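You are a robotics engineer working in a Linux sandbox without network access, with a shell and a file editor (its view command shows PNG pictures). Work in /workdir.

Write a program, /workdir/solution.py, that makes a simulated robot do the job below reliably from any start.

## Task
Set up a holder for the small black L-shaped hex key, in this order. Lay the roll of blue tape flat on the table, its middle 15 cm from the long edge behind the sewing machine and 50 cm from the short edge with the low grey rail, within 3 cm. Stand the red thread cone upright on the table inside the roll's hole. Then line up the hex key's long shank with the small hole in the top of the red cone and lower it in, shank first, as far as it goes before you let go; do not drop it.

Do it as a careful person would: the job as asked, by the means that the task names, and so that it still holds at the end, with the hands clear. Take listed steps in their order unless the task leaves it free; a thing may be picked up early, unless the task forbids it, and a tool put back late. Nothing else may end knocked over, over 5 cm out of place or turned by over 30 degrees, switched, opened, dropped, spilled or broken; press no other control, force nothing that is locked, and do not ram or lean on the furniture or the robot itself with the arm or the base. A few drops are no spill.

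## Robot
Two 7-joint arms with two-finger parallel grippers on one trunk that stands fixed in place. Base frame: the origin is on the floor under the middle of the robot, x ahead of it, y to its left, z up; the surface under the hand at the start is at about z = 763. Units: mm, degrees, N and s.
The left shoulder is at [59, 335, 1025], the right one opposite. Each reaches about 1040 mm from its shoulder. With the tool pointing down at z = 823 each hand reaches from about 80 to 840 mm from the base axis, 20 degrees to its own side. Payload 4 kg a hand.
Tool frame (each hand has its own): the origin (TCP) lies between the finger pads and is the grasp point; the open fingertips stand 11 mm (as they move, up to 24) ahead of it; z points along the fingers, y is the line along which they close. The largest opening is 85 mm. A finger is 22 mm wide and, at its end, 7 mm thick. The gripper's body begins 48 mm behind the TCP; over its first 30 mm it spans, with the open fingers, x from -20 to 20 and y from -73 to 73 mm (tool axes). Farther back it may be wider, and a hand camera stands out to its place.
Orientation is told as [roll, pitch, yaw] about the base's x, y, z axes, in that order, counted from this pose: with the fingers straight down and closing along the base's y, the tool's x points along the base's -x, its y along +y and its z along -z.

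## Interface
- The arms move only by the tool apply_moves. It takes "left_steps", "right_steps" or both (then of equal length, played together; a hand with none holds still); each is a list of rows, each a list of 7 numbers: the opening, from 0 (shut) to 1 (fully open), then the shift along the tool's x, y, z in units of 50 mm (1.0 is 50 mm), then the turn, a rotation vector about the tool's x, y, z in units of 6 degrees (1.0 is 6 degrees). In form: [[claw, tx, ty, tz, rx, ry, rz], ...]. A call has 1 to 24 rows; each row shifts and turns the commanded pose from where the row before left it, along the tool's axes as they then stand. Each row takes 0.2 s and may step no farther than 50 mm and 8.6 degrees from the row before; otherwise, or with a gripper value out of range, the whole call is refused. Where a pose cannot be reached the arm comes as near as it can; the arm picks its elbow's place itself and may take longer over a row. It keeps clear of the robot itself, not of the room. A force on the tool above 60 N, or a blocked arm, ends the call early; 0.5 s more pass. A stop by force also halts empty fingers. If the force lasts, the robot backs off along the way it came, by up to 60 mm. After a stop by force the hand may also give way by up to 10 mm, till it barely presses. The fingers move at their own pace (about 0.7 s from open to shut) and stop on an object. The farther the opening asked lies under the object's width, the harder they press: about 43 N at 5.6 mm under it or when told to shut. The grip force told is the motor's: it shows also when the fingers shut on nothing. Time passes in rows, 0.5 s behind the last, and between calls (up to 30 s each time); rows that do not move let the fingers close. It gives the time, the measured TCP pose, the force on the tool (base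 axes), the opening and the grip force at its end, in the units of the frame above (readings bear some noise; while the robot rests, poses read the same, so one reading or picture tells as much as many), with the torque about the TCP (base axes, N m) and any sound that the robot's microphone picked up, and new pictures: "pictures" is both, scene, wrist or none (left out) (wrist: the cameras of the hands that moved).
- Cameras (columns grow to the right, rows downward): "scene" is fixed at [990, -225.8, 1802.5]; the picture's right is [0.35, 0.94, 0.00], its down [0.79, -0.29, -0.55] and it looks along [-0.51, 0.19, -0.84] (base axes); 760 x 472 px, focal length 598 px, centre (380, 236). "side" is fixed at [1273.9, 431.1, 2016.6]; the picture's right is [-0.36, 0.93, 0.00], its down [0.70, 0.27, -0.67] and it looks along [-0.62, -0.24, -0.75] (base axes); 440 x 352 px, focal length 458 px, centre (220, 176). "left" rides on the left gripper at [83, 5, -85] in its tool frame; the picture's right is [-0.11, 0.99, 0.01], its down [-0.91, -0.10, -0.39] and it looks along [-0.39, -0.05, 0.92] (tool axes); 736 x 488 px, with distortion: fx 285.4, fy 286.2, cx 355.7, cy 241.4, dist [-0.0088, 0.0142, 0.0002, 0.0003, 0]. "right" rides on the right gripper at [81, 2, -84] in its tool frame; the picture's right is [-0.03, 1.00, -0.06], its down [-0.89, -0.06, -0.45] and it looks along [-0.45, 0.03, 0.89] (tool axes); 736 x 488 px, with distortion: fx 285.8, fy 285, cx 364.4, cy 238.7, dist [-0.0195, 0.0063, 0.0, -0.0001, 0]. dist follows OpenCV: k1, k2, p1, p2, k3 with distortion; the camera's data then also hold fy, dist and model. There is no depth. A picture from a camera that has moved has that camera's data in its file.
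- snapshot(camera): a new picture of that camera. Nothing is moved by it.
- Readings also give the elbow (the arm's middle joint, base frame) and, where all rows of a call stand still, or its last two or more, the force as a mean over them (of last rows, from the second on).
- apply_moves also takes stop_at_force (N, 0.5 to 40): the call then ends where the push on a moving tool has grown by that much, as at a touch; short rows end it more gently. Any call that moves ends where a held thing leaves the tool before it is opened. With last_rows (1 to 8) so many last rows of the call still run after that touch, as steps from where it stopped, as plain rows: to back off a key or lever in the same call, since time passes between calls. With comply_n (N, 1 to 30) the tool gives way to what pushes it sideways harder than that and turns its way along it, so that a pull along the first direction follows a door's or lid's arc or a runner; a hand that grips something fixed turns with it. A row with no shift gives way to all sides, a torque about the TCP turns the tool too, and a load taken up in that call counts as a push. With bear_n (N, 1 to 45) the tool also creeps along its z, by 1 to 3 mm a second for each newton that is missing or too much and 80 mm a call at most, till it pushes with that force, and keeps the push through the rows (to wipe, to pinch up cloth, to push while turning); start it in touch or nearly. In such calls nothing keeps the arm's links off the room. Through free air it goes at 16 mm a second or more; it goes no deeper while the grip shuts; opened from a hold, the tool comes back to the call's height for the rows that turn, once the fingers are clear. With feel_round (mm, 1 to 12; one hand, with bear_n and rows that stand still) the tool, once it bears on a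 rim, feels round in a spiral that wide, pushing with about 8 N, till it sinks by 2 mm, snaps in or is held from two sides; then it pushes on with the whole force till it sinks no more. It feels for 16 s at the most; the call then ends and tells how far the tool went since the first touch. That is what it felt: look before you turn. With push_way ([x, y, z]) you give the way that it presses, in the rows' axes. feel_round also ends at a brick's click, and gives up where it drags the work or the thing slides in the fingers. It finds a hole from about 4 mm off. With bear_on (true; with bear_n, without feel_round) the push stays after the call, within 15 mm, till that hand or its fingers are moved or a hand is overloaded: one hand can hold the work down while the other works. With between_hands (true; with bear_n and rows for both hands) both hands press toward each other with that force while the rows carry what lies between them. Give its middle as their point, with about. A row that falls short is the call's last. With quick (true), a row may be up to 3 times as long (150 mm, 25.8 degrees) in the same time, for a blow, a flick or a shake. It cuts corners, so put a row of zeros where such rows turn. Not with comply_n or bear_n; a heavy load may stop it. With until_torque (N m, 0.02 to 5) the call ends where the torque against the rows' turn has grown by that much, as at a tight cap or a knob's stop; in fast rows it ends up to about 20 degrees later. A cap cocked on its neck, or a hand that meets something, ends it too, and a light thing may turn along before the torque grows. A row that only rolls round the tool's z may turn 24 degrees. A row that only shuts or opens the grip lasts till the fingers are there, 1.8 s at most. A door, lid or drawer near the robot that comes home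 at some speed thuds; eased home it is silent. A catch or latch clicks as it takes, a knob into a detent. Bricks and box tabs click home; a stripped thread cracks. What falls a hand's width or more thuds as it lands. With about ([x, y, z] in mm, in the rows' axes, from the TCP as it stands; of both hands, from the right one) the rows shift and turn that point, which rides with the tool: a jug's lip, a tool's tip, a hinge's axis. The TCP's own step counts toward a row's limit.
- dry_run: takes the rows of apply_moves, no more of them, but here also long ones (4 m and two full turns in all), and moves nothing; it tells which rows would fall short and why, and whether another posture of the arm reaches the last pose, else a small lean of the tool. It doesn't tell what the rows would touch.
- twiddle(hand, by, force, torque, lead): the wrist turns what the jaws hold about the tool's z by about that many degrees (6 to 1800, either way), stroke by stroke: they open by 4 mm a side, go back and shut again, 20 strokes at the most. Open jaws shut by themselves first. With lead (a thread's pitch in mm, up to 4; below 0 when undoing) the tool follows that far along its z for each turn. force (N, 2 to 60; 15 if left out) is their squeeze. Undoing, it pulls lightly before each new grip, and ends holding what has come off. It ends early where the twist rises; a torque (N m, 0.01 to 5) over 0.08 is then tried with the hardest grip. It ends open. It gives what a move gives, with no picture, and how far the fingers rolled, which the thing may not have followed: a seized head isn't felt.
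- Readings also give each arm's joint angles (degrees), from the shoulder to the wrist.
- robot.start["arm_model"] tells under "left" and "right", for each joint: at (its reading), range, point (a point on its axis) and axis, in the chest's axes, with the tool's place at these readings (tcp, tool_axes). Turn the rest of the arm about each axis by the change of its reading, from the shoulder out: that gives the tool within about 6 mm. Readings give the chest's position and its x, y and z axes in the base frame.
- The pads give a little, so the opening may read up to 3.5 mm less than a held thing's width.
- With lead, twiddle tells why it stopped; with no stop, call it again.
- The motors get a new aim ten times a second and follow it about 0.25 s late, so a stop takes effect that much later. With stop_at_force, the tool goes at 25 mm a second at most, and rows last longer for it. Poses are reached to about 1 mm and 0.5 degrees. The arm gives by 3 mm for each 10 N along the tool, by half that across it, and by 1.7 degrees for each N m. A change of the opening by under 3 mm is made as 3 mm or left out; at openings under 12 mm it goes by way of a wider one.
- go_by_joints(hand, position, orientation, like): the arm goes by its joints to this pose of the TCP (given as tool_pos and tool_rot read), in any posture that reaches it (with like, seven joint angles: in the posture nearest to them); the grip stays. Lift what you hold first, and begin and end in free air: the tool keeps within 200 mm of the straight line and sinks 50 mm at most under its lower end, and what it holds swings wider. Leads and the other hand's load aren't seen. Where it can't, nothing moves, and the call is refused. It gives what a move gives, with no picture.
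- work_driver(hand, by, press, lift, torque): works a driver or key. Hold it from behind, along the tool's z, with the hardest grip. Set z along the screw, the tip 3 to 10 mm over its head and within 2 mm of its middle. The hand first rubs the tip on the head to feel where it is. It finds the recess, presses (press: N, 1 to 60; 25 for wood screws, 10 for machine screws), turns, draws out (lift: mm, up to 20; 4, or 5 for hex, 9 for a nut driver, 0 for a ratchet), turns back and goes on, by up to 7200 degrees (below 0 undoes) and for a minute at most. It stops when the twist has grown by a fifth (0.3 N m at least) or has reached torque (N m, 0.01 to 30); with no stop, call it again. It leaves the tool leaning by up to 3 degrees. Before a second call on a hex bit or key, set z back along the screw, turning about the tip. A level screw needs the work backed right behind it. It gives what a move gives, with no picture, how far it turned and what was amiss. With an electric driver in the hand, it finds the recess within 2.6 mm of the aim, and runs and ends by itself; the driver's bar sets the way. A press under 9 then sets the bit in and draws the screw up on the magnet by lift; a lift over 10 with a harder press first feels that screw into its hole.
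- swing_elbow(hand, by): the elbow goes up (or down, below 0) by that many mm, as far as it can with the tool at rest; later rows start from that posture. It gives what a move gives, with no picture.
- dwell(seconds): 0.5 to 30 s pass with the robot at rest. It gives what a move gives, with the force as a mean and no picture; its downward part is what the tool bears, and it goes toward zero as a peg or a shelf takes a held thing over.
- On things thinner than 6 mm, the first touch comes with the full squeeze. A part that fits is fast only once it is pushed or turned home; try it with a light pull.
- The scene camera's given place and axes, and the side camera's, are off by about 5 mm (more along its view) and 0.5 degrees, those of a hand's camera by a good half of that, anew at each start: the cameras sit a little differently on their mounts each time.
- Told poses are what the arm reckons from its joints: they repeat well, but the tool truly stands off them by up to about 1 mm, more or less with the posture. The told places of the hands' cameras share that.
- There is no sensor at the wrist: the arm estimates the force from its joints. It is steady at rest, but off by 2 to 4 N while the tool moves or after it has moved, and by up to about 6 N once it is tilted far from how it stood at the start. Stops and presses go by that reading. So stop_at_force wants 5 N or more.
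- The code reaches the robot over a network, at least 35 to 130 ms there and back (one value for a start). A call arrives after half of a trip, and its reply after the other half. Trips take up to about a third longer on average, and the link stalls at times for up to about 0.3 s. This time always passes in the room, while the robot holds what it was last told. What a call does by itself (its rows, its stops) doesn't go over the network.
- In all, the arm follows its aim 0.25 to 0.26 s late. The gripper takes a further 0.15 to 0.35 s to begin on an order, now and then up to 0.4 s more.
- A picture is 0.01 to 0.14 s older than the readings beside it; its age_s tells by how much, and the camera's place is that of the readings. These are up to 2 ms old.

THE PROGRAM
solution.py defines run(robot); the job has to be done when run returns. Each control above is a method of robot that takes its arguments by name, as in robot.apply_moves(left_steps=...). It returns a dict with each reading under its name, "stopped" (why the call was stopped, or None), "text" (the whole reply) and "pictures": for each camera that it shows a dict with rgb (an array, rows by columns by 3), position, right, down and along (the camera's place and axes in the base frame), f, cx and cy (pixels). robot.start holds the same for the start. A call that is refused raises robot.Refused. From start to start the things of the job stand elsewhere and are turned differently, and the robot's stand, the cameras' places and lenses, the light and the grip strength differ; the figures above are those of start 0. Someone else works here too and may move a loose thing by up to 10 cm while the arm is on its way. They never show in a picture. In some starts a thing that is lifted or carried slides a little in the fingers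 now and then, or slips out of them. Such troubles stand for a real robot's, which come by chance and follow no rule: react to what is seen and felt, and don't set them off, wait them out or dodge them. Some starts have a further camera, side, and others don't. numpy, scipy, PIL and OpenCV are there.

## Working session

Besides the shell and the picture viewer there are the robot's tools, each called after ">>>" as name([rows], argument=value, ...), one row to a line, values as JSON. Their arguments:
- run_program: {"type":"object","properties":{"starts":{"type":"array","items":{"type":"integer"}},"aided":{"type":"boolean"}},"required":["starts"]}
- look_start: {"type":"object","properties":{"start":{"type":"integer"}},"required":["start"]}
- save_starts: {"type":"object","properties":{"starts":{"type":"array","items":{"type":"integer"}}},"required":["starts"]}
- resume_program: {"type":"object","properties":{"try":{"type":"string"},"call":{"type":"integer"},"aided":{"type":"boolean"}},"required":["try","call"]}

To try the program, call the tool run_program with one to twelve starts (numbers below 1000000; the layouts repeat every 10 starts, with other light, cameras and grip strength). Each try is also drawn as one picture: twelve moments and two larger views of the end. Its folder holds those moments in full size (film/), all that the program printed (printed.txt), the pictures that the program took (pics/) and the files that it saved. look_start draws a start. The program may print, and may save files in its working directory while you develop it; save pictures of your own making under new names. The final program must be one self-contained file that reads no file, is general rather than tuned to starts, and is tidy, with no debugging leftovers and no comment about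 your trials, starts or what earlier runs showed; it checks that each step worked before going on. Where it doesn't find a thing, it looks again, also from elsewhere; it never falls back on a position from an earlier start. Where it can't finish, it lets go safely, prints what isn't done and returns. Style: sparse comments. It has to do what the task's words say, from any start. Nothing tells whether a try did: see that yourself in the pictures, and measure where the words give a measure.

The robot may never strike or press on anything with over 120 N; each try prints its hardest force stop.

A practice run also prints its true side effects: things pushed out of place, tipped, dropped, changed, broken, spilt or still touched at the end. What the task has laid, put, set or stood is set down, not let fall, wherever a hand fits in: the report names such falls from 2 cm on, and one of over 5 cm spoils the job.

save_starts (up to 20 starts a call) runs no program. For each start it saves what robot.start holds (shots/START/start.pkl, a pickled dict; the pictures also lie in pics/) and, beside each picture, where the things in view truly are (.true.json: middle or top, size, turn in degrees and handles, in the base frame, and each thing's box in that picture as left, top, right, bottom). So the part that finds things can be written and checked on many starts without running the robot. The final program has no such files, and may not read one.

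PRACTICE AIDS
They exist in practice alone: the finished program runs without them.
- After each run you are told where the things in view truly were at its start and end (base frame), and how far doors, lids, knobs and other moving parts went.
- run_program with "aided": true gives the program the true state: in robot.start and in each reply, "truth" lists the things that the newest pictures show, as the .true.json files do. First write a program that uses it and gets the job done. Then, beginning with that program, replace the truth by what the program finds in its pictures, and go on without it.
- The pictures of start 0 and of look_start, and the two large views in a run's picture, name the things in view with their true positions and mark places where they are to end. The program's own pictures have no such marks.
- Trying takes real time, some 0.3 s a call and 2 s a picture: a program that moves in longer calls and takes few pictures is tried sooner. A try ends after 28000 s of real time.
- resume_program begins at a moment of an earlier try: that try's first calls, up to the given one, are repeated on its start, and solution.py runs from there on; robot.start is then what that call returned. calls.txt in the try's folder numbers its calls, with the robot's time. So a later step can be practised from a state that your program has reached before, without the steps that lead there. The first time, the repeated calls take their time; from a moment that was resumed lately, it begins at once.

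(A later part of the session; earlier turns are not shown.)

>>> run_program(starts=[140,141,142,143,144,145,146,147,148,149], aided=true)

```text
start 140: the program ran to its end; ended at 374 s after 214 calls; force stops 0; side effects: none; picture: runs/032_start140/film.png
truly, at the start (base frame, mm): masking tape middle [488.0, 192.0, 775.0], turned 116.0 degrees; table's back leaf top [391.0, 80.0, 763.0], turned 95.0 degrees; red thread cone middle [327.0, 84.0, 822.0], turned 39.0 degrees; hex key middle [551.0, -67.0, 764.0], turned -113.0 degrees; blue thread cone middle [400.0, 334.0, 822.0], turned 102.0 degrees
truly, at the end (base frame, mm): masking tape middle [414.0, -20.0, 775.0], turned 112.0 degrees; table's back leaf top [391.0, 80.0, 763.0], turned 95.0 degrees; red thread cone middle [413.0, -19.0, 822.0], turned 38.0 degrees; hex key middle [393.0, -30.0, 837.0], turned 29.0 degrees; blue thread cone middle [400.0, 334.0, 822.0], turned 102.0 degrees; brown thread cone middle [566.0, 526.0, 849.0], turned 95.0 degrees; brown patch middle [697.0, -169.0, 865.0], its own corners [[767.0, -223.0, 865.0], [738.0, -90.0, 865.0], [628.0, -114.0, 865.0], [657.0, -247.0, 865.0]], 100% lying open; brown patch middle [699.0, -169.0, 862.0], its own corners [[767.0, -222.0, 862.0], [746.0, -95.0, 862.0], [635.0, -109.0, 862.0], [652.0, -243.0, 862.0]], 100% lying open; brown patch middle [700.0, -169.0, 864.0], its own corners [[762.0, -232.0, 864.0], [757.0, -103.0, 864.0], [639.0, -106.0, 864.0], [650.0, -241.0, 864.0]], 100% lying open; brown patch middle [695.0, -361.0, 781.0], its own corners [[725.0, -444.0, 781.0], [771.0, -316.0, 781.0], [665.0, -278.0, 781.0], [619.0, -406.0, 781.0]], 100% lying open
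truly, parts that move: foot lifter lever turns from 0 (shut) to 80 (open) degrees: 80 at the start, 80 to 80 on the way, 80 at the end; foot pressure knob turns from -180 (shut) to 180 (open) degrees: 0 at the start, 0 to 0 on the way, 0 at the end; presser foot slides from 0 (shut) to 12 (open) mm: 12 at the start, 12 to 12 on the way, 12 at the end; thread take-up lever turns from -2 (shut) to 58 (open) degrees: 0 at the start, 0 to 0 on the way, 0 at the end; bobbin slide plate slides from 0 (shut) to 50 (open) mm: 0 at the start, 0 to 0 on the way, 0 at the end; upper tension knob turns from -180 (shut) to 180 (open) degrees: -0 at the start, -0 to -0 on the way, -0 at the end; feed dog slides from -5 (shut) to 5 (open) mm: 0 at the start, 0 to 0 on the way, 0 at the end; winder latch turns from 0 (shut) to 22 (open) degrees: 0 at the start, 0 to 0 on the way, 0 at the end
The holder is set up, with the key in it.

start 141: the program ran to its end; ended at 236 s after 149 calls; force stops 0; side effects: none; picture: runs/032_start141/film.png
truly, at the start (base frame, mm): masking tape middle [706.0, -33.0, 765.0], turned -5.0 degrees; table's back leaf top [739.0, 37.0, 752.0], turned 45.0 degrees; red thread cone middle [803.0, 217.0, 811.0], turned 128.0 degrees; hex key middle [413.0, -147.0, 753.0], turned 124.0 degrees
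truly, at the end (base frame, mm): masking tape middle [668.0, -46.0, 765.0], turned -3.0 degrees; table's back leaf top [739.0, 37.0, 752.0], turned 45.0 degrees; red thread cone middle [669.0, -44.0, 811.0], turned 128.0 degrees; hex key middle [666.0, -20.0, 826.0], turned -81.0 degrees; blue thread cone middle [957.0, 207.0, 811.0], turned 86.0 degrees; brown patch middle [597.0, -480.0, 768.0], its own corners [[553.0, -556.0, 768.0], [680.0, -509.0, 768.0], [641.0, -403.0, 768.0], [513.0, -451.0, 768.0]], 100% lying open; brown patch middle [597.0, -482.0, 767.0], its own corners [[557.0, -560.0, 767.0], [681.0, -507.0, 767.0], [629.0, -401.0, 767.0], [512.0, -457.0, 767.0]], 100% lying open; tied bundle of patches middle [599.0, -483.0, 759.0], turned 17.0 degrees; brown patch middle [746.0, -358.0, 856.0], its own corners [[749.0, -446.0, 856.0], [832.0, -338.0, 856.0], [743.0, -269.0, 856.0], [660.0, -377.0, 856.0]], 100% lying open; brown patch middle [746.0, -359.0, 854.0], its own corners [[750.0, -445.0, 853.0], [834.0, -347.0, 854.0], [751.0, -271.0, 854.0], [659.0, -370.0, 854.0]], 100% lying open; brown patch middle [747.0, -360.0, 855.0], its own corners [[739.0, -448.0, 855.0], [834.0, -360.0, 855.0], [756.0, -272.0, 855.0], [660.0, -368.0, 855.0]], 100% lying open; tied bundle of patches middle [744.0, -357.0, 837.0], turned 46.0 degrees
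truly, parts that move: foot lifter lever turns from 0 (shut) to 80 (open) degrees: 80 at the start, 80 to 80 on the way, 80 at the end; foot pressure knob turns from -180 (shut) to 180 (open) degrees: 0 at the start, 0 to 0 on the way, 0 at the end
The holder is set up, with the key in it.

start 142: the program ran to its end; ended at 287 s after 157 calls; force stops 0; side effects: none; picture: runs/032_start142/film.png
truly, at the start (base frame, mm): masking tape middle [476.0, 206.0, 768.0], turned 108.0 degrees; table's back leaf top [362.0, 120.0, 757.0], turned 89.0 degrees; red thread cone middle [331.0, 270.0, 816.0], turned 120.0 degrees; hex key middle [332.0, -113.0, 758.0], turned -104.0 degrees; blue thread cone middle [386.0, 380.0, 816.0], turned 117.0 degrees; brown thread cone middle [579.0, 548.0, 843.0], turned 89.0 degrees; brown patch middle [643.0, -156.0, 859.0], its own corners [[708.0, -217.0, 859.0], [691.0, -82.0, 859.0], [580.0, -96.0, 859.0], [596.0, -230.0, 859.0]], 100% lying open; brown patch middle [645.0, -157.0, 856.0], its own corners [[708.0, -216.0, 856.0], [699.0, -87.0, 856.0], [586.0, -91.0, 856.0], [591.0, -226.0, 856.0]], 100% lying open; brown patch middle [646.0, -157.0, 858.0], its own corners [[702.0, -226.0, 858.0], [709.0, -96.0, 858.0], [591.0, -88.0, 858.0], [589.0, -224.0, 858.0]], 100% lying open; tied bundle of patches middle [641.0, -157.0, 839.0], turned 91.0 degrees; tied bundle of patches middle [644.0, -155.0, 807.0], turned 92.0 degrees; tied bundle of patches middle [643.0, -154.0, 774.0], turned 92.0 degrees; winder latch middle [836.0, 295.0, 1019.0], turned to 0.0 degrees (shut 0.0, open 22.0); gold bobbin middle [838.0, 271.0, 1021.0], turned 89.0 degrees; brown thread cone middle [614.0, 638.0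, 843.0], turned 89.0 degrees; foot lifter lever middle [764.0, 84.0, 872.0], turned to 80.0 degrees (shut 0.0, open 80.0)
truly, at the end (base frame, mm): masking tape middle [368.0, 15.0, 768.0], turned 108.0 degrees; table's back leaf top [362.0, 120.0, 757.0], turned 89.0 degrees; red thread cone middle [368.0, 15.0, 816.0], turned 119.0 degrees; hex key middle [343.0, 15.0, 831.0], turned 0.0 degrees; blue thread cone middle [386.0, 380.0, 816.0], turned 117.0 degrees; brown thread cone middle [579.0, 548.0, 843.0], turned 89.0 degrees; brown patch middle [623.0, -348.0, 775.0], its own corners [[645.0, -433.0, 775.0], [703.0, -311.0, 775.0], [601.0, -263.0, 775.0], [543.0, -385.0, 776.0]], 100% lying open; brown patch middle [624.0, -350.0, 774.0], its own corners [[650.0, -434.0, 774.0], [702.0, -309.0, 774.0], [591.0, -269.0, 774.0], [546.0, -391.0, 774.0]], 100% lying open; brown patch middle [643.0, -156.0, 859.0], its own corners [[708.0, -217.0, 859.0], [691.0, -82.0, 859.0], [580.0, -96.0, 859.0], [596.0, -230.0, 859.0]], 100% lying open; tied bundle of patches middle [627.0, -349.0, 765.0], turned 62.0 degrees; brown patch middle [645.0, -157.0, 856.0], its own corners [[708.0, -216.0, 856.0], [699.0, -87.0, 856.0], [586.0, -91.0, 856.0], [591.0, -226.0, 856.0]], 100% lying open; brown patch middle [646.0, -157.0, 858.0], its own corners [[702.0, -226.0, 858.0], [709.0, -96.0, 858.0], [591.0, -88.0, 858.0], [589.0, -224.0, 858.0]], 100% lying open
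truly, parts that move: winder latch turns from 0 (shut) to 22 (open) degrees: 0 at the start, 0 to 0 on the way, 0 at the end; foot lifter lever turns from 0 (shut) to 80 (open) degrees: 80 at the start, 80 to 80 on the way, 80 at the end; foot pressure knob turns from -180 (shut) to 180 (open) degrees: 0 at the start, 0 to 0 on the way, 0 at the end; presser foot slides from 0 (shut) to 12 (open) mm: 12 at the start, 12 to 12 on the way, 12 at the end
The holder is set up, with the key in it.

start 143: the program ran to its end; ended at 302 s after 180 calls; force stops 0; side effects: none; picture: runs/032_start143/film.png
truly, at the start (base frame, mm): masking tape middle [733.0, 197.0, 770.0], turned 108.0 degrees; table's back leaf top [621.0, 147.0, 758.0], turned 92.0 degrees; red thread cone middle [532.0, 157.0, 817.0], turned 130.0 degrees; hex key middle [581.0, -180.0, 760.0], turned -29.0 degrees
truly, at the end (base frame, mm): masking tape middle [635.0, 38.0, 770.0], turned 108.0 degrees; table's back leaf top [621.0, 147.0, 758.0], turned 92.0 degrees; red thread cone middle [635.0, 40.0, 817.0], turned -148.0 degrees; hex key middle [610.0, 39.0, 833.0], turned 2.0 degrees; blue thread cone middle [653.0, 409.0, 817.0], turned 129.0 degrees; brown thread cone middle [817.0, 584.0, 844.0], turned 92.0 degrees; brown patch middle [916.0, -116.0, 861.0], its own corners [[983.0, -173.0, 861.0], [960.0, -40.0, 861.0], [849.0, -58.0, 861.0], [872.0, -192.0, 861.0]], 100% lying open; brown patch middle [917.0, -116.0, 858.0], its own corners [[983.0, -173.0, 858.0], [968.0, -44.0, 858.0], [856.0, -53.0, 858.0], [867.0, -188.0, 858.0]], 100% lying open; brown patch middle [905.0, -308.0, 776.0], its own corners [[931.0, -392.0, 776.0], [983.0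, -267.0, 776.0], [878.0, -224.0, 776.0], [827.0, -350.0, 776.0]], 100% lying open; brown patch middle [919.0, -116.0, 859.0], its own corners [[978.0, -182.0, 859.0], [978.0, -53.0, 859.0], [860.0, -51.0, 859.0], [865.0, -186.0, 859.0]], 100% lying open; brown patch middle [906.0, -310.0, 775.0], its own corners [[937.0, -392.0, 775.0], [982.0, -264.0, 775.0], [869.0, -231.0, 775.0], [830.0, -355.0, 775.0]], 100% lying open
truly, parts that move: foot lifter lever turns from 0 (shut) to 80 (open) degrees: 80 at the start, 80 to 80 on the way, 80 at the end; foot pressure knob turns from -180 (shut) to 180 (open) degrees: 0 at the start, 0 to 0 on the way, 0 at the end; winder latch turns from 0 (shut) to 22 (open) degrees: 0 at the start, 0 to 0 on the way, 0 at the end; presser foot slides from 0 (shut) to 12 (open) mm: 12 at the start, 12 to 12 on the way, 12 at the end; bobbin slide plate slides from 0 (shut) to 50 (open) mm: 0 at the start, 0 to 0 on the way, 0 at the end
The holder is set up, with the key in it.

start 144: the program ran to its end; ended at 341 s after 177 calls; force stops 0; side effects: none; picture: runs/032_start144/film.png
truly, at the start (base frame, mm): masking tape middle [293.0, -53.0, 770.0], turned -156.0 degrees; table's back leaf top [357.0, 28.0, 758.0], turned 87.0 degrees; red thread cone middle [294.0, 283.0, 817.0], turned -136.0 degrees; hex key middle [468.0, -277.0, 760.0], turned 127.0 degrees; brown patch middle [629.0, -258.0, 863.0], its own corners [[690.0, -321.0, 863.0], [679.0, -186.0, 863.0], [567.0, -195.0, 863.0], [578.0, -331.0, 863.0]], 100% lying open; brown patch middle [630.0, -259.0, 860.0], its own corners [[691.0, -321.0, 860.0], [686.0, -191.0, 860.0], [574.0, -191.0, 860.0], [573.0, -327.0, 860.0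]], 100% lying open; brown patch middle [631.0, -259.0, 861.0], its own corners [[684.0, -330.0, 861.0], [696.0, -201.0, 861.0], [578.0, -189.0, 861.0], [572.0, -324.0, 861.0]], 100% lying open; blue thread cone middle [407.0, 281.0, 817.0], turned 90.0 degrees; tied bundle of patches middle [627.0, -259.0, 844.0], turned 89.0 degrees; foot pressure knob middle [815.0, -36.0, 1030.0], turned to 0.0 degrees (shut -180.0, open 180.0); tied bundle of patches middle [630.0, -257.0, 812.0], turned 90.0 degrees; foot lifter lever middle [758.0, -23.0, 873.0], turned to 80.0 degrees (shut 0.0, open 80.0); tied bundle of patches middle [628.0, -256.0, 777.0], turned 90.0 degrees; brown thread cone middle [588.0, 448.0, 844.0], turned 87.0 degrees
truly, at the end (base frame, mm): masking tape middle [360.0, -82.0, 770.0], turned -156.0 degrees; table's back leaf top [357.0, 28.0, 758.0], turned 87.0 degrees; red thread cone middle [359.0, -81.0, 817.0], turned -136.0 degrees; hex key middle [377.0, -90.0, 833.0], turned 152.0 degrees; blue thread cone middle [407.0, 281.0, 817.0], turned 90.0 degrees; brown thread cone middle [588.0, 448.0, 844.0], turned 87.0 degrees; brown patch middle [629.0, -258.0, 863.0], its own corners [[690.0, -321.0, 863.0], [679.0, -186.0, 863.0], [567.0, -195.0, 863.0], [578.0, -331.0, 863.0]], 100% lying open; brown patch middle [630.0, -259.0, 860.0], its own corners [[691.0, -321.0, 860.0], [686.0, -191.0, 860.0], [574.0, -191.0, 860.0], [573.0, -327.0, 860.0]], 100% lying open; brown patch middle [631.0, -259.0, 861.0], its own corners [[684.0, -330.0, 861.0], [696.0, -201.0, 861.0], [578.0, -189.0, 861.0], [572.0, -324.0, 861.0]], 100% lying open; brown patch middle [601.0, -449.0, 775.0], its own corners [[620.0, -535.0, 775.0], [682.0, -414.0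, 775.0], [582.0, -363.0, 775.0], [520.0, -484.0, 775.0]], 100% lying open; tied bundle of patches middle [627.0, -259.0, 844.0], turned 89.0 degrees; brown patch middle [603.0, -451.0, 773.0], its own corners [[626.0, -536.0, 773.0], [682.0, -412.0, 773.0], [572.0, -369.0, 773.0], [523.0, -489.0, 773.0]], 100% lying open; tied bundle of patches middle [605.0, -450.0, 766.0], turned 60.0 degrees
truly, parts that move: foot pressure knob turns from -180 (shut) to 180 (open) degrees: 0 at the start, 0 to 0 on the way, 0 at the end; foot lifter lever turns from 0 (shut) to 80 (open) degrees: 80 at the start, 80 to 80 on the way, 80 at the end; bobbin slide plate slides from 0 (shut) to 50 (open) mm: 0 at the start, 0 to 0 on the way, 0 at the end; presser foot slides from 0 (shut) to 12 (open) mm: 12 at the start, 12 to 12 on the way, 12 at the end
The holder is set up, with the key in it.

start 145: the program ran to its end; ended at 328 s after 186 calls; force stops 0; side effects: none; picture: runs/032_start145/film.png
truly, at the start (base frame, mm): masking tape middle [418.0, 43.0, 773.0], turned 156.0 degrees; table's back leaf top [435.0, 123.0, 761.0], turned 89.0 degrees; red thread cone middle [565.0, 276.0, 820.0], turned -168.0 degrees; hex key middle [350.0, -317.0, 762.0], turned 175.0 degrees; blue thread cone middle [476.0, 382.0, 820.0], turned 107.0 degrees; brown patch middle [715.0, -155.0, 863.0], its own corners [[779.0, -215.0, 863.0], [763.0, -81.0, 863.0], [652.0, -94.0, 863.0], [667.0, -228.0, 863.0]], 100% lying open; brown patch middle [717.0, -155.0, 860.0], its own corners [[779.0, -215.0, 860.0], [771.0, -86.0, 860.0], [659.0, -89.0, 860.0], [662.0, -224.0, 860.0]], 100% lying open; brown patch middle [718.0, -155.0, 862.0], its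 own corners [[774.0, -224.0, 862.0], [781.0, -95.0, 862.0], [663.0, -86.0, 862.0], [661.0, -222.0, 862.0]], 100% lying open; tied bundle of patches middle [713.0, -155.0, 843.0], turned 90.0 degrees; tied bundle of patches middle [716.0, -153.0, 811.0], turned 92.0 degrees; tied bundle of patches middle [715.0, -152.0, 778.0], turned 91.0 degrees
truly, at the end (base frame, mm): masking tape middle [442.0, 13.0, 773.0], turned 156.0 degrees; table's back leaf top [435.0, 123.0, 761.0], turned 89.0 degrees; red thread cone middle [441.0, 14.0, 820.0], turned -168.0 degrees; hex key middle [462.0, 26.0, 836.0], turned -153.0 degrees; blue thread cone middle [476.0, 382.0, 820.0], turned 107.0 degrees; brown thread cone middle [653.0, 550.0, 847.0], turned 89.0 degrees; brown patch middle [715.0, -155.0, 863.0], its own corners [[779.0, -215.0, 863.0], [763.0, -81.0, 863.0], [652.0, -94.0, 863.0], [667.0, -228.0, 863.0]], 100% lying open; brown patch middle [717.0, -155.0, 860.0], its own corners [[779.0, -215.0, 860.0], [771.0, -86.0, 860.0], [659.0, -89.0, 860.0], [662.0, -224.0, 860.0]], 100% lying open; brown patch middle [718.0, -155.0, 862.0], its own corners [[774.0, -224.0, 862.0], [781.0, -95.0, 862.0], [663.0, -86.0, 862.0], [661.0, -222.0, 862.0]], 100% lying open; brown patch middle [696.0, -346.0, 779.0], its own corners [[717.0, -431.0, 779.0], [776.0, -309.0, 779.0], [674.0, -260.0, 779.0], [615.0, -383.0, 779.0]], 100% lying open; brown patch middle [696.0, -347.0, 778.0], its own corners [[722.0, -431.0, 778.0], [774.0, -306.0, 778.0], [663.0, -267.0, 778.0], [618.0, -388.0, 778.0]], 100% lying open; tied bundle of patches middle [713.0, -155.0, 843.0], turned 90.0 degrees; tied bundle of patches middle [698.0, -347.0, 769.0], turned 61.0 degrees
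truly, parts that move: foot lifter lever turns from 0 (shut) to 80 (open) degrees: 80 at the start, 80 to 80 on the way, 80 at the end; winder latch turns from 0 (shut) to 22 (open) degrees: 0 at the start, 0 to 0 on the way, 0 at the end; foot pressure knob turns from -180 (shut) to 180 (open) degrees: 0 at the start, 0 to 0 on the way, 0 at the end; handwheel turns from 0 (shut) to 360 (open) degrees: -0 at the start, -0 to -0 on the way, -0 at the end; presser foot slides from 0 (shut) to 12 (open) mm: 12 at the start, 12 to 12 on the way, 12 at the end
The holder is set up, with the key in it.

start 146: the program ran to its end; ended at 299 s after 172 calls; force stops 0; side effects: none; picture: runs/032_start146/film.png
truly, at the start (base frame, mm): masking tape middle [338.0, 21.0, 766.0], turned -111.0 degrees; table's back leaf top [360.0, 65.0, 755.0], turned 88.0 degrees; red thread cone middle [452.0, 156.0, 814.0], turned -100.0 degrees; hex key middle [461.0, -204.0, 756.0], turned -125.0 degrees; blue thread cone middle [394.0, 324.0, 814.0], turned 128.0 degrees; brown patch middle [636.0, -217.0, 856.0], its own corners [[699.0, -279.0, 856.0], [685.0, -144.0, 856.0], [573.0, -155.0, 856.0], [587.0, -290.0, 856.0]], 100% lying open; brown patch middle [638.0, -218.0, 854.0], its own corners [[699.0, -278.0, 854.0], [693.0, -149.0, 854.0], [581.0, -151.0, 854.0], [582.0, -286.0, 854.0]], 100% lying open; brown patch middle [639.0, -218.0, 855.0], its own corners [[693.0, -288.0, 855.0], [702.0, -158.0, 855.0], [585.0, -148.0, 855.0], [581.0, -283.0, 855.0]], 100% lying open; tied bundle of patches middle [634.0, -218.0, 836.0], turned 89.0 degrees; tied bundle of patches middle [637.0, -215.0, 804.0], turned 91.0 degrees; tied bundle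 of patches middle [636.0, -214.0, 772.0], turned 91.0 degrees; brown thread cone middle [584.0, 489.0, 841.0], turned 88.0 degrees; foot pressure knob middle [819.0, 9.0, 1026.0], turned to 0.0 degrees (shut -180.0, open 180.0)
truly, at the end (base frame, mm): masking tape middle [362.0, -45.0, 766.0], turned -110.0 degrees; table's back leaf top [360.0, 65.0, 755.0], turned 88.0 degrees; red thread cone middle [361.0, -45.0, 814.0], turned -100.0 degrees; hex key middle [336.0, -44.0, 829.0], turned -2.0 degrees; blue thread cone middle [394.0, 324.0, 814.0], turned 128.0 degrees; brown thread cone middle [584.0, 489.0, 841.0], turned 88.0 degrees; brown patch middle [636.0, -217.0, 856.0], its own corners [[699.0, -279.0, 856.0], [685.0, -144.0, 856.0], [573.0, -155.0, 856.0], [587.0, -290.0, 856.0]], 100% lying open; brown patch middle [638.0, -218.0, 854.0], its own corners [[699.0, -278.0, 854.0], [693.0, -149.0, 854.0], [581.0, -151.0, 854.0], [582.0, -286.0, 854.0]], 100% lying open; brown patch middle [639.0, -218.0, 855.0], its own corners [[693.0, -288.0, 855.0], [702.0, -158.0, 855.0], [585.0, -148.0, 855.0], [581.0, -283.0, 855.0]], 100% lying open; brown patch middle [612.0, -408.0, 772.0], its own corners [[633.0, -494.0, 772.0], [693.0, -372.0, 772.0], [591.0, -322.0, 772.0], [532.0, -444.0, 772.0]], 100% lying open; brown patch middle [614.0, -409.0, 770.0], its own corners [[639.0, -494.0, 770.0], [692.0, -370.0, 770.0], [582.0, -329.0, 770.0], [535.0, -450.0, 770.0]], 100% lying open; tied bundle of patches middle [634.0, -218.0, 836.0], turned 89.0 degrees; tied bundle of patches middle [616.0, -409.0, 762.0], turned 61.0 degrees
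truly, parts that move: foot pressure knob turns from -180 (shut) to 180 (open) degrees: 0 at the start, 0 to 0 on the way, 0 at the end; foot lifter lever turns from 0 (shut) to 80 (open) degrees: 80 at the start, 80 to 80 on the way, 80 at the end; presser foot slides from 0 (shut) to 12 (open) mm: 12 at the start, 12 to 12 on the way, 12 at the end; winder latch turns from 0 (shut) to 22 (open) degrees: 0 at the start, 0 to 0 on the way, 0 at the end
The holder is set up, with the key in it.

start 147: the program ran to its end; ended at 303 s after 184 calls; force stops 0; side effects: none; picture: runs/032_start147/film.png
truly, at the start (base frame, mm): masking tape middle [450.0, 67.0, 773.0], turned 60.0 degrees; table's back leaf top [402.0, 143.0, 760.0], turned 91.0 degrees; red thread cone middle [305.0, 195.0, 819.0], turned 170.0 degrees; hex key middle [403.0, -180.0, 761.0], turned -157.0 degrees; blue thread cone middle [436.0, 414.0, 819.0], turned 33.0 degrees
truly, at the end (base frame, mm): masking tape middle [410.0, 48.0, 773.0], turned 59.0 degrees; table's back leaf top [402.0, 143.0, 760.0], turned 91.0 degrees; red thread cone middle [409.0, 48.0, 819.0], turned 170.0 degrees; hex key middle [384.0, 47.0, 834.0], turned 2.0 degrees; blue thread cone middle [436.0, 414.0, 819.0], turned 33.0 degrees; brown thread cone middle [603.0, 578.0, 846.0], turned 91.0 degrees; brown patch middle [693.0, -124.0, 863.0], its own corners [[759.0, -182.0, 862.0], [738.0, -48.0, 862.0], [627.0, -65.0, 863.0], [648.0, -199.0, 863.0]], 100% lying open; brown patch middle [678.0, -317.0, 778.0], its own corners [[703.0, -401.0, 778.0], [756.0, -276.0, 778.0], [653.0, -232.0, 778.0], [600.0, -357.0, 778.0]], 100% lying open; brown patch middle [694.0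, -124.0, 860.0], its own corners [[759.0, -181.0, 860.0], [746.0, -53.0, 860.0], [634.0, -60.0, 860.0], [643.0, -196.0, 860.0]], 100% lying open; brown patch middle [680.0, -318.0, 777.0], its own corners [[709.0, -401.0, 777.0], [756.0, -274.0, 777.0], [644.0, -238.0, 777.0], [604.0, -361.0, 777.0]], 100% lying open; brown patch middle [696.0, -124.0, 861.0], its own corners [[754.0, -191.0, 861.0], [756.0, -62.0, 861.0], [638.0, -58.0, 861.0], [641.0, -193.0, 861.0]], 100% lying open; tied bundle of patches middle [691.0, -125.0, 845.0], turned 93.0 degrees; tied bundle of patches middle [683.0, -317.0, 768.0], turned 64.0 degrees
truly, parts that move: foot lifter lever turns from 0 (shut) to 80 (open) degrees: 80 at the start, 80 to 80 on the way, 80 at the end; foot pressure knob turns from -180 (shut) to 180 (open) degrees: 0 at the start, 0 to 0 on the way, 0 at the end; presser foot slides from 0 (shut) to 12 (open) mm: 12 at the start, 12 to 12 on the way, 12 at the end
The holder is set up, with the key in it.

start 148: the program ran to its end; ended at 376 s after 203 calls; force stops 0; side effects: none; picture: runs/032_start148/film.png
truly, at the start (base frame, mm): masking tape middle [370.0, 212.0, 764.0], turned 72.0 degrees; table's back leaf top [388.0, 94.0, 752.0], turned 88.0 degrees; red thread cone middle [390.0, 89.0, 811.0], turned -96.0 degrees; hex key middle [350.0, -187.0, 753.0], turned -61.0 degrees; blue thread cone middle [426.0, 343.0, 811.0], turned 78.0 degrees; brown patch middle [657.0, -193.0, 860.0], its own corners [[720.0, -255.0, 859.0], [707.0, -120.0, 859.0], [595.0, -130.0, 860.0], [607.0, -265.0, 860.0]], 100% lying open; brown patch middle [657.0, -193.0, 857.0], its own corners [[717.0, -255.0, 857.0],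 [714.0, -126.0, 857.0], [602.0, -125.0, 857.0], [600.0, -260.0, 857.0]], 100% lying open; brown patch middle [660.0, -193.0, 858.0], its own corners [[713.0, -263.0, 858.0], [724.0, -134.0, 858.0], [607.0, -122.0, 858.0], [601.0, -258.0, 858.0]], 100% lying open
truly, at the end (base frame, mm): masking tape middle [390.0, -17.0, 764.0], turned 73.0 degrees; table's back leaf top [388.0, 94.0, 752.0], turned 88.0 degrees; red thread cone middle [389.0, -17.0, 811.0], turned -96.0 degrees; hex key middle [367.0, -14.0, 826.0], turned -2.0 degrees; blue thread cone middle [426.0, 343.0, 811.0], turned 78.0 degrees; brown thread cone middle [619.0, 514.0, 838.0], turned 88.0 degrees; brown patch middle [657.0, -193.0, 860.0], its own corners [[720.0, -255.0, 859.0], [707.0, -120.0, 859.0], [595.0, -130.0, 860.0], [607.0, -265.0, 860.0]], 100% lying open; brown patch middle [633.0, -383.0, 770.0], its own corners [[653.0, -469.0, 770.0], [714.0, -348.0, 770.0], [614.0, -297.0, 770.0], [552.0, -418.0, 770.0]], 100% lying open; brown patch middle [657.0, -193.0, 857.0], its own corners [[717.0, -255.0, 857.0], [714.0, -126.0, 857.0], [602.0, -125.0, 857.0], [600.0, -260.0, 857.0]], 100% lying open; brown patch middle [635.0, -384.0, 769.0], its own corners [[658.0, -469.0, 769.0], [714.0, -346.0, 769.0], [604.0, -303.0, 769.0], [555.0, -423.0, 769.0]], 100% lying open; brown patch middle [660.0, -193.0, 858.0], its own corners [[713.0, -263.0, 858.0], [724.0, -134.0, 858.0], [607.0, -122.0, 858.0], [601.0, -258.0, 858.0]], 100% lying open; tied bundle of patches middle [637.0, -384.0, 760.0], turned 60.0 degrees; tied bundle of patches middle [658.0, -193.0, 840.0], turned 89.0 degrees
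truly, parts that move: foot lifter lever turns from 0 (shut) to 80 (open) degrees: 80 at the start, 80 to 80 on the way, 80 at the end; presser foot slides from 0 (shut) to 12 (open) mm: 12 at the start, 12 to 12 on the way, 12 at the end; bobbin slide plate slides from 0 (shut) to 50 (open) mm: 0 at the start, 0 to 0 on the way, 0 at the end; foot pressure knob turns from -180 (shut) to 180 (open) degrees: 0 at the start, 0 to 0 on the way, 0 at the end
The holder is set up, with the key in it.

start 149: the program ran to its end; ended at 307 s after 174 calls; force stops 0; side effects: none; picture: runs/032_start149/film.png
truly, at the start (base frame, mm): masking tape middle [500.0, 0.0, 767.0], turned 141.0 degrees; table's back leaf top [401.0, 81.0, 754.0], turned 93.0 degrees; red thread cone middle [402.0, 222.0, 814.0], turned -17.0 degrees; hex key middle [367.0, -359.0, 756.0], turned 156.0 degrees; blue thread cone middle [408.0, 348.0, 814.0], turned 138.0 degrees; brown thread cone middle [587.0, 523.0, 841.0], turned 93.0 degrees
truly, at the end (base frame, mm): masking tape middle [416.0, -27.0, 767.0], turned 142.0 degrees; table's back leaf top [401.0, 81.0, 754.0], turned 93.0 degrees; red thread cone middle [415.0, -26.0, 814.0], turned -17.0 degrees; hex key middle [438.0, -35.0, 829.0], turned 161.0 degrees; blue thread cone middle [408.0, 348.0, 814.0], turned 138.0 degrees; brown thread cone middle [587.0, 523.0, 841.0], turned 93.0 degrees; brown patch middle [702.0, -175.0, 855.0], its own corners [[770.0, -231.0, 855.0], [744.0, -98.0, 855.0], [634.0, -119.0, 855.0], [659.0, -252.0, 855.0]], 100% lying open; brown patch middle [695.0, -368.0, 771.0], its own corners [[723.0, -451.0, 771.0], [772.0, -325.0, 771.0], [666.0, -284.0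, 771.0], [618.0, -411.0, 771.0]], 100% lying open; brown patch middle [703.0, -176.0, 852.0], its own corners [[770.0, -231.0, 852.0], [752.0, -103.0, 852.0], [640.0, -114.0, 852.0], [654.0, -249.0, 852.0]], 100% lying open; brown patch middle [696.0, -369.0, 770.0], its own corners [[728.0, -451.0, 770.0], [771.0, -322.0, 770.0], [657.0, -291.0, 770.0], [621.0, -416.0, 770.0]], 100% lying open; brown patch middle [705.0, -176.0, 853.0], its own corners [[765.0, -240.0, 853.0], [762.0, -111.0, 853.0], [644.0, -111.0, 853.0], [652.0, -246.0, 853.0]], 100% lying open; tied bundle of patches middle [700.0, -176.0, 837.0], turned 95.0 degrees; tied bundle of patches middle [698.0, -368.0, 762.0], turned 66.0 degrees
truly, parts that move: foot lifter lever turns from 0 (shut) to 80 (open) degrees: 80 at the start, 80 to 80 on the way, 80 at the end; foot pressure knob turns from -180 (shut) to 180 (open) degrees: 0 at the start, 0 to 0 on the way, 0 at the end; presser foot slides from 0 (shut) to 12 (open) mm: 12 at the start, 12 to 12 on the way, 12 at the end; bobbin slide plate slides from 0 (shut) to 50 (open) mm: 0 at the start, 0 to 0 on the way, 0 at the end
The holder is set up, with the key in it.
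```

```bash
cd /workdir && dev/sum.sh 032 && cat dev/build.sh && wc -l dev/p*.py && cat dev/sum.sh
```

```text
--- 032_start140 r z763.6 s0.91 l z762.7 s0.94  goal ERR [-1.4  0.1 -0.7] cpu 25.1
lay_roll;e -1.4 U419 V251.9 a-152.2; FALSE;e -0.6 U479 V306.3 a-152.2; FALSE;e -0.6 U482 V305.6 a-152.3;sw;e -0.6 U475 V328.7 a176.0;sw;e -3.9 U456 V76.6 a175.8;sw;e -4.5 U501 V122.6 a89.0;sw;e -1.8 U544 V80.0 a0.8;sw;e -2.0 U548 V19.3 a0.1;lay_roll;pick_up;stand_cone;pick_up;insert_key;e -3.2 U548 V20.7 a0.0;pick_up;lower_key; seated True;
--- 032_start141 r z752.1 s0.97 l z752.9 s1.00  goal ERR [-1.2  5.3  1.3] cpu 11.9
lay_roll;e -6.1 U271 V1.6 a-79.9;sw;e -1.9 U314 V46.2 a-0.5;sw;e -1.9 U308 V17.3 a-1.2;lay_roll;pick_up;stand_cone;pick_up;insert_key;e -3.4 U306 V19.2 a-0.6;pick_up;lower_key; seated True;
--- 032_start142 r z757.0 s0.94 l z757.1 s1.00  goal ERR [-2.7  4.7 -0.7] cpu 27.0
lay_roll;e 0.1 U333 V88.9 a-166.9;sw;e 0.7 U382 V54.1 a-83.3;sw;e -0.7 U418 V104.4 a-0.4;sw;e -0.7 U424 V15.7 a-1.0;lay_roll;pick_up;stand_cone;pick_up;insert_key;e -1.5 U424 V17.0 a-1.3;pick_up;lower_key; seated True;
--- 032_start143 r z758.2 s0.96 l z759.2 s0.92  goal ERR [-1.9  1.5 -0.4] cpu 13.9
lay_roll;e -0.7 U248 V120.1 a121.1;sw;e -0.8 U297 V122.1 a61.1;sw;e -1.4 U322 V86.0 a-0.5;sw;e -1.4 U320 V17.7 a-0.7;lay_roll;pick_up;stand_cone;pick_up;put_aside;stand_cone;pick_up;insert_key;e -1.6 U321 V18.2 a-0.9;pick_up;lower_key; seated True;
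--- 032_start144 r z758.9 s0.96 l z758.8 s0.83  goal ERR [-1.9  0.6 -0.5] cpu 21.9
lay_roll;e -1.1 U354 V249.5 a-39.5;sw;e -1.6 U337 V229.1 a-39.7;sw;e -1.6 U348 V264.5 a5.9;sw;e -1.1 U361 V99.9 a5.1;sw;e -1.1 U365 V16.9 a-0.1;lay_roll;pick_up;stand_cone;pick_up;insert_key;e -0.9 U366 V17.5 a-0.4;pick_up;lower_key; seated True;
--- 032_start145 r z761.4 s0.90 l z760.9 s0.90  goal ERR [-2.9 -1.3 -1.4] cpu 33.5
lay_roll;e -3.2 U189 V18.8 a-86.0; FALSE;e -3.7 U102 V4.2 a-84.1; FALSE;e -1.9 U100 V5.6 a-83.2;sw;e -3.4 U209 V27.3 a-76.2;sw;e -2.7 U239 V75.3 a1.6;sw;e -2.7 U244 V18.4 a0.6;lay_roll;pick_up;stand_cone;pick_up;insert_key;e -2.7 U246 V17.0 a0.4;pick_up;lower_key; seated True;
--- 032_start146 r z755.1 s0.92 l z754.8 s0.96  goal ERR [-3.7  0.5  0.2] cpu 22.1
lay_roll;e -2.3 U317 V213.7 a-146.6;sw;e -1.1 U385 V72.7 a-155.0;sw;e -1.4 U439 V46.6 a-77.6;sw;e -2.3 U479 V95.6 a-0.3;sw;e -2.3 U473 V17.4 a-0.1;lay_roll;pick_up;stand_cone;pick_up;insert_key;e -2.8 U474 V17.8 a-0.2;pick_up;lower_key; seated True;
--- 032_start147 r z760.2 s0.92 l z760.3 s0.99  goal ERR [-3.8 14.7 -0.2] cpu 25.1
lay_roll;e -0.6 U270 V87.5 a-111.6;sw;e 0.3 U329 V114.1 a-23.5;sw;e -1.6 U327 V134.1 a-4.8;sw;e -1.2 U321 V49.4 a-4.7;sw;e -1.2 U324 V17.9 a-0.6;lay_roll; FALSE; FALSE;pick_up;stand_cone;pick_up;insert_key;e -1.7 U324 V19.0 a-0.8;pick_up;lower_key; seated True;
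--- 032_start148 r z752.4 s1.00 l z752.0 s0.97  goal ERR [-2.4 -0.8 -0.8] cpu 37.7
lay_roll;e -5.1 U282 V125.7 a148.1; FALSE;e -4.7 U331 V206.0 a148.5; FALSE;e -3.2 U334 V205.8 a147.9;sw;e -3.3 U329 V185.6 a175.2;sw;e -4.3 U331 V69.9 a-176.3;sw;e -4.7 U378 V30.3 a-87.9;sw;e -3.8 U418 V77.5 a-0.6;sw;e -3.7 U424 V18.3 a-0.4;lay_roll;pick_up;stand_cone;pick_up;insert_key;e -4.6 U424 V18.9 a-0.6;pick_up;lower_key; seated True;
--- 032_start149 r z754.9 s0.92 l z754.7 s0.96  goal ERR [-2.6  0.4  0.2] cpu 21.9
lay_roll;e 1.4 U208 V49.8 a-62.5;sw;e 0.8 U186 V44.0 a-89.0;sw;e 0.6 U258 V43.7 a-89.1;sw;e 0.4 U310 V93.7 a0.9;sw;e 0.5 U298 V18.1 a-0.2;lay_roll;pick_up;stand_cone;pick_up;insert_key;e -0.6 U299 V19.7 a-0.7;pick_up;lower_key; seated True;
#!/bin/sh
cd /workdir
cat dev/p[0-9]_*.py > solution.py
[ "$1" = final ] || cat dev/tail.py $1 >> solution.py
python -m py_compile solution.py && wc -l solution.py
  104 dev/p1_base.py
  185 dev/p2_view.py
  465 dev/p3_things.py
  121 dev/p4_kin.py
  210 dev/p5_arms.py
  700 dev/p6_job.py
    4 dev/pk.py
 1789 total
#!/bin/sh
# sum.sh RUNPREFIX : one line of events per start
for d in /workdir/runs/$1*; do echo "--- $(basename $d) $(grep '^ touch' $d/dev.txt | awk '{printf "%s z%.1f s%.2f ",substr($2,1,1),$3,$NF}') $(grep 'goal ERR' $d/dev.txt | cut -d']' -f1)] $(grep ^cpu $d/dev.txt | cut -c1-8)"
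grep -E "^ edge|SETBACK|== (sweep|pick_up|lay|stand|insert|put_as|lower)|close_in False|seated" $d/dev.txt | awk '/^ edge/{e=$0; next} {if(e!="")print e; e=""; print}' | sed 's/close_in False.*/FALSE/; s/^ edge [-0-9.]* ERR/e/' | cut -c1-100 | tr '\n' ';' | sed 's/== //g; s/  */ /g; s/ footing / V/g; s/ askew / a/g; s/ key U / U/g; s/sweep_key/sw/g'; echo; done
```

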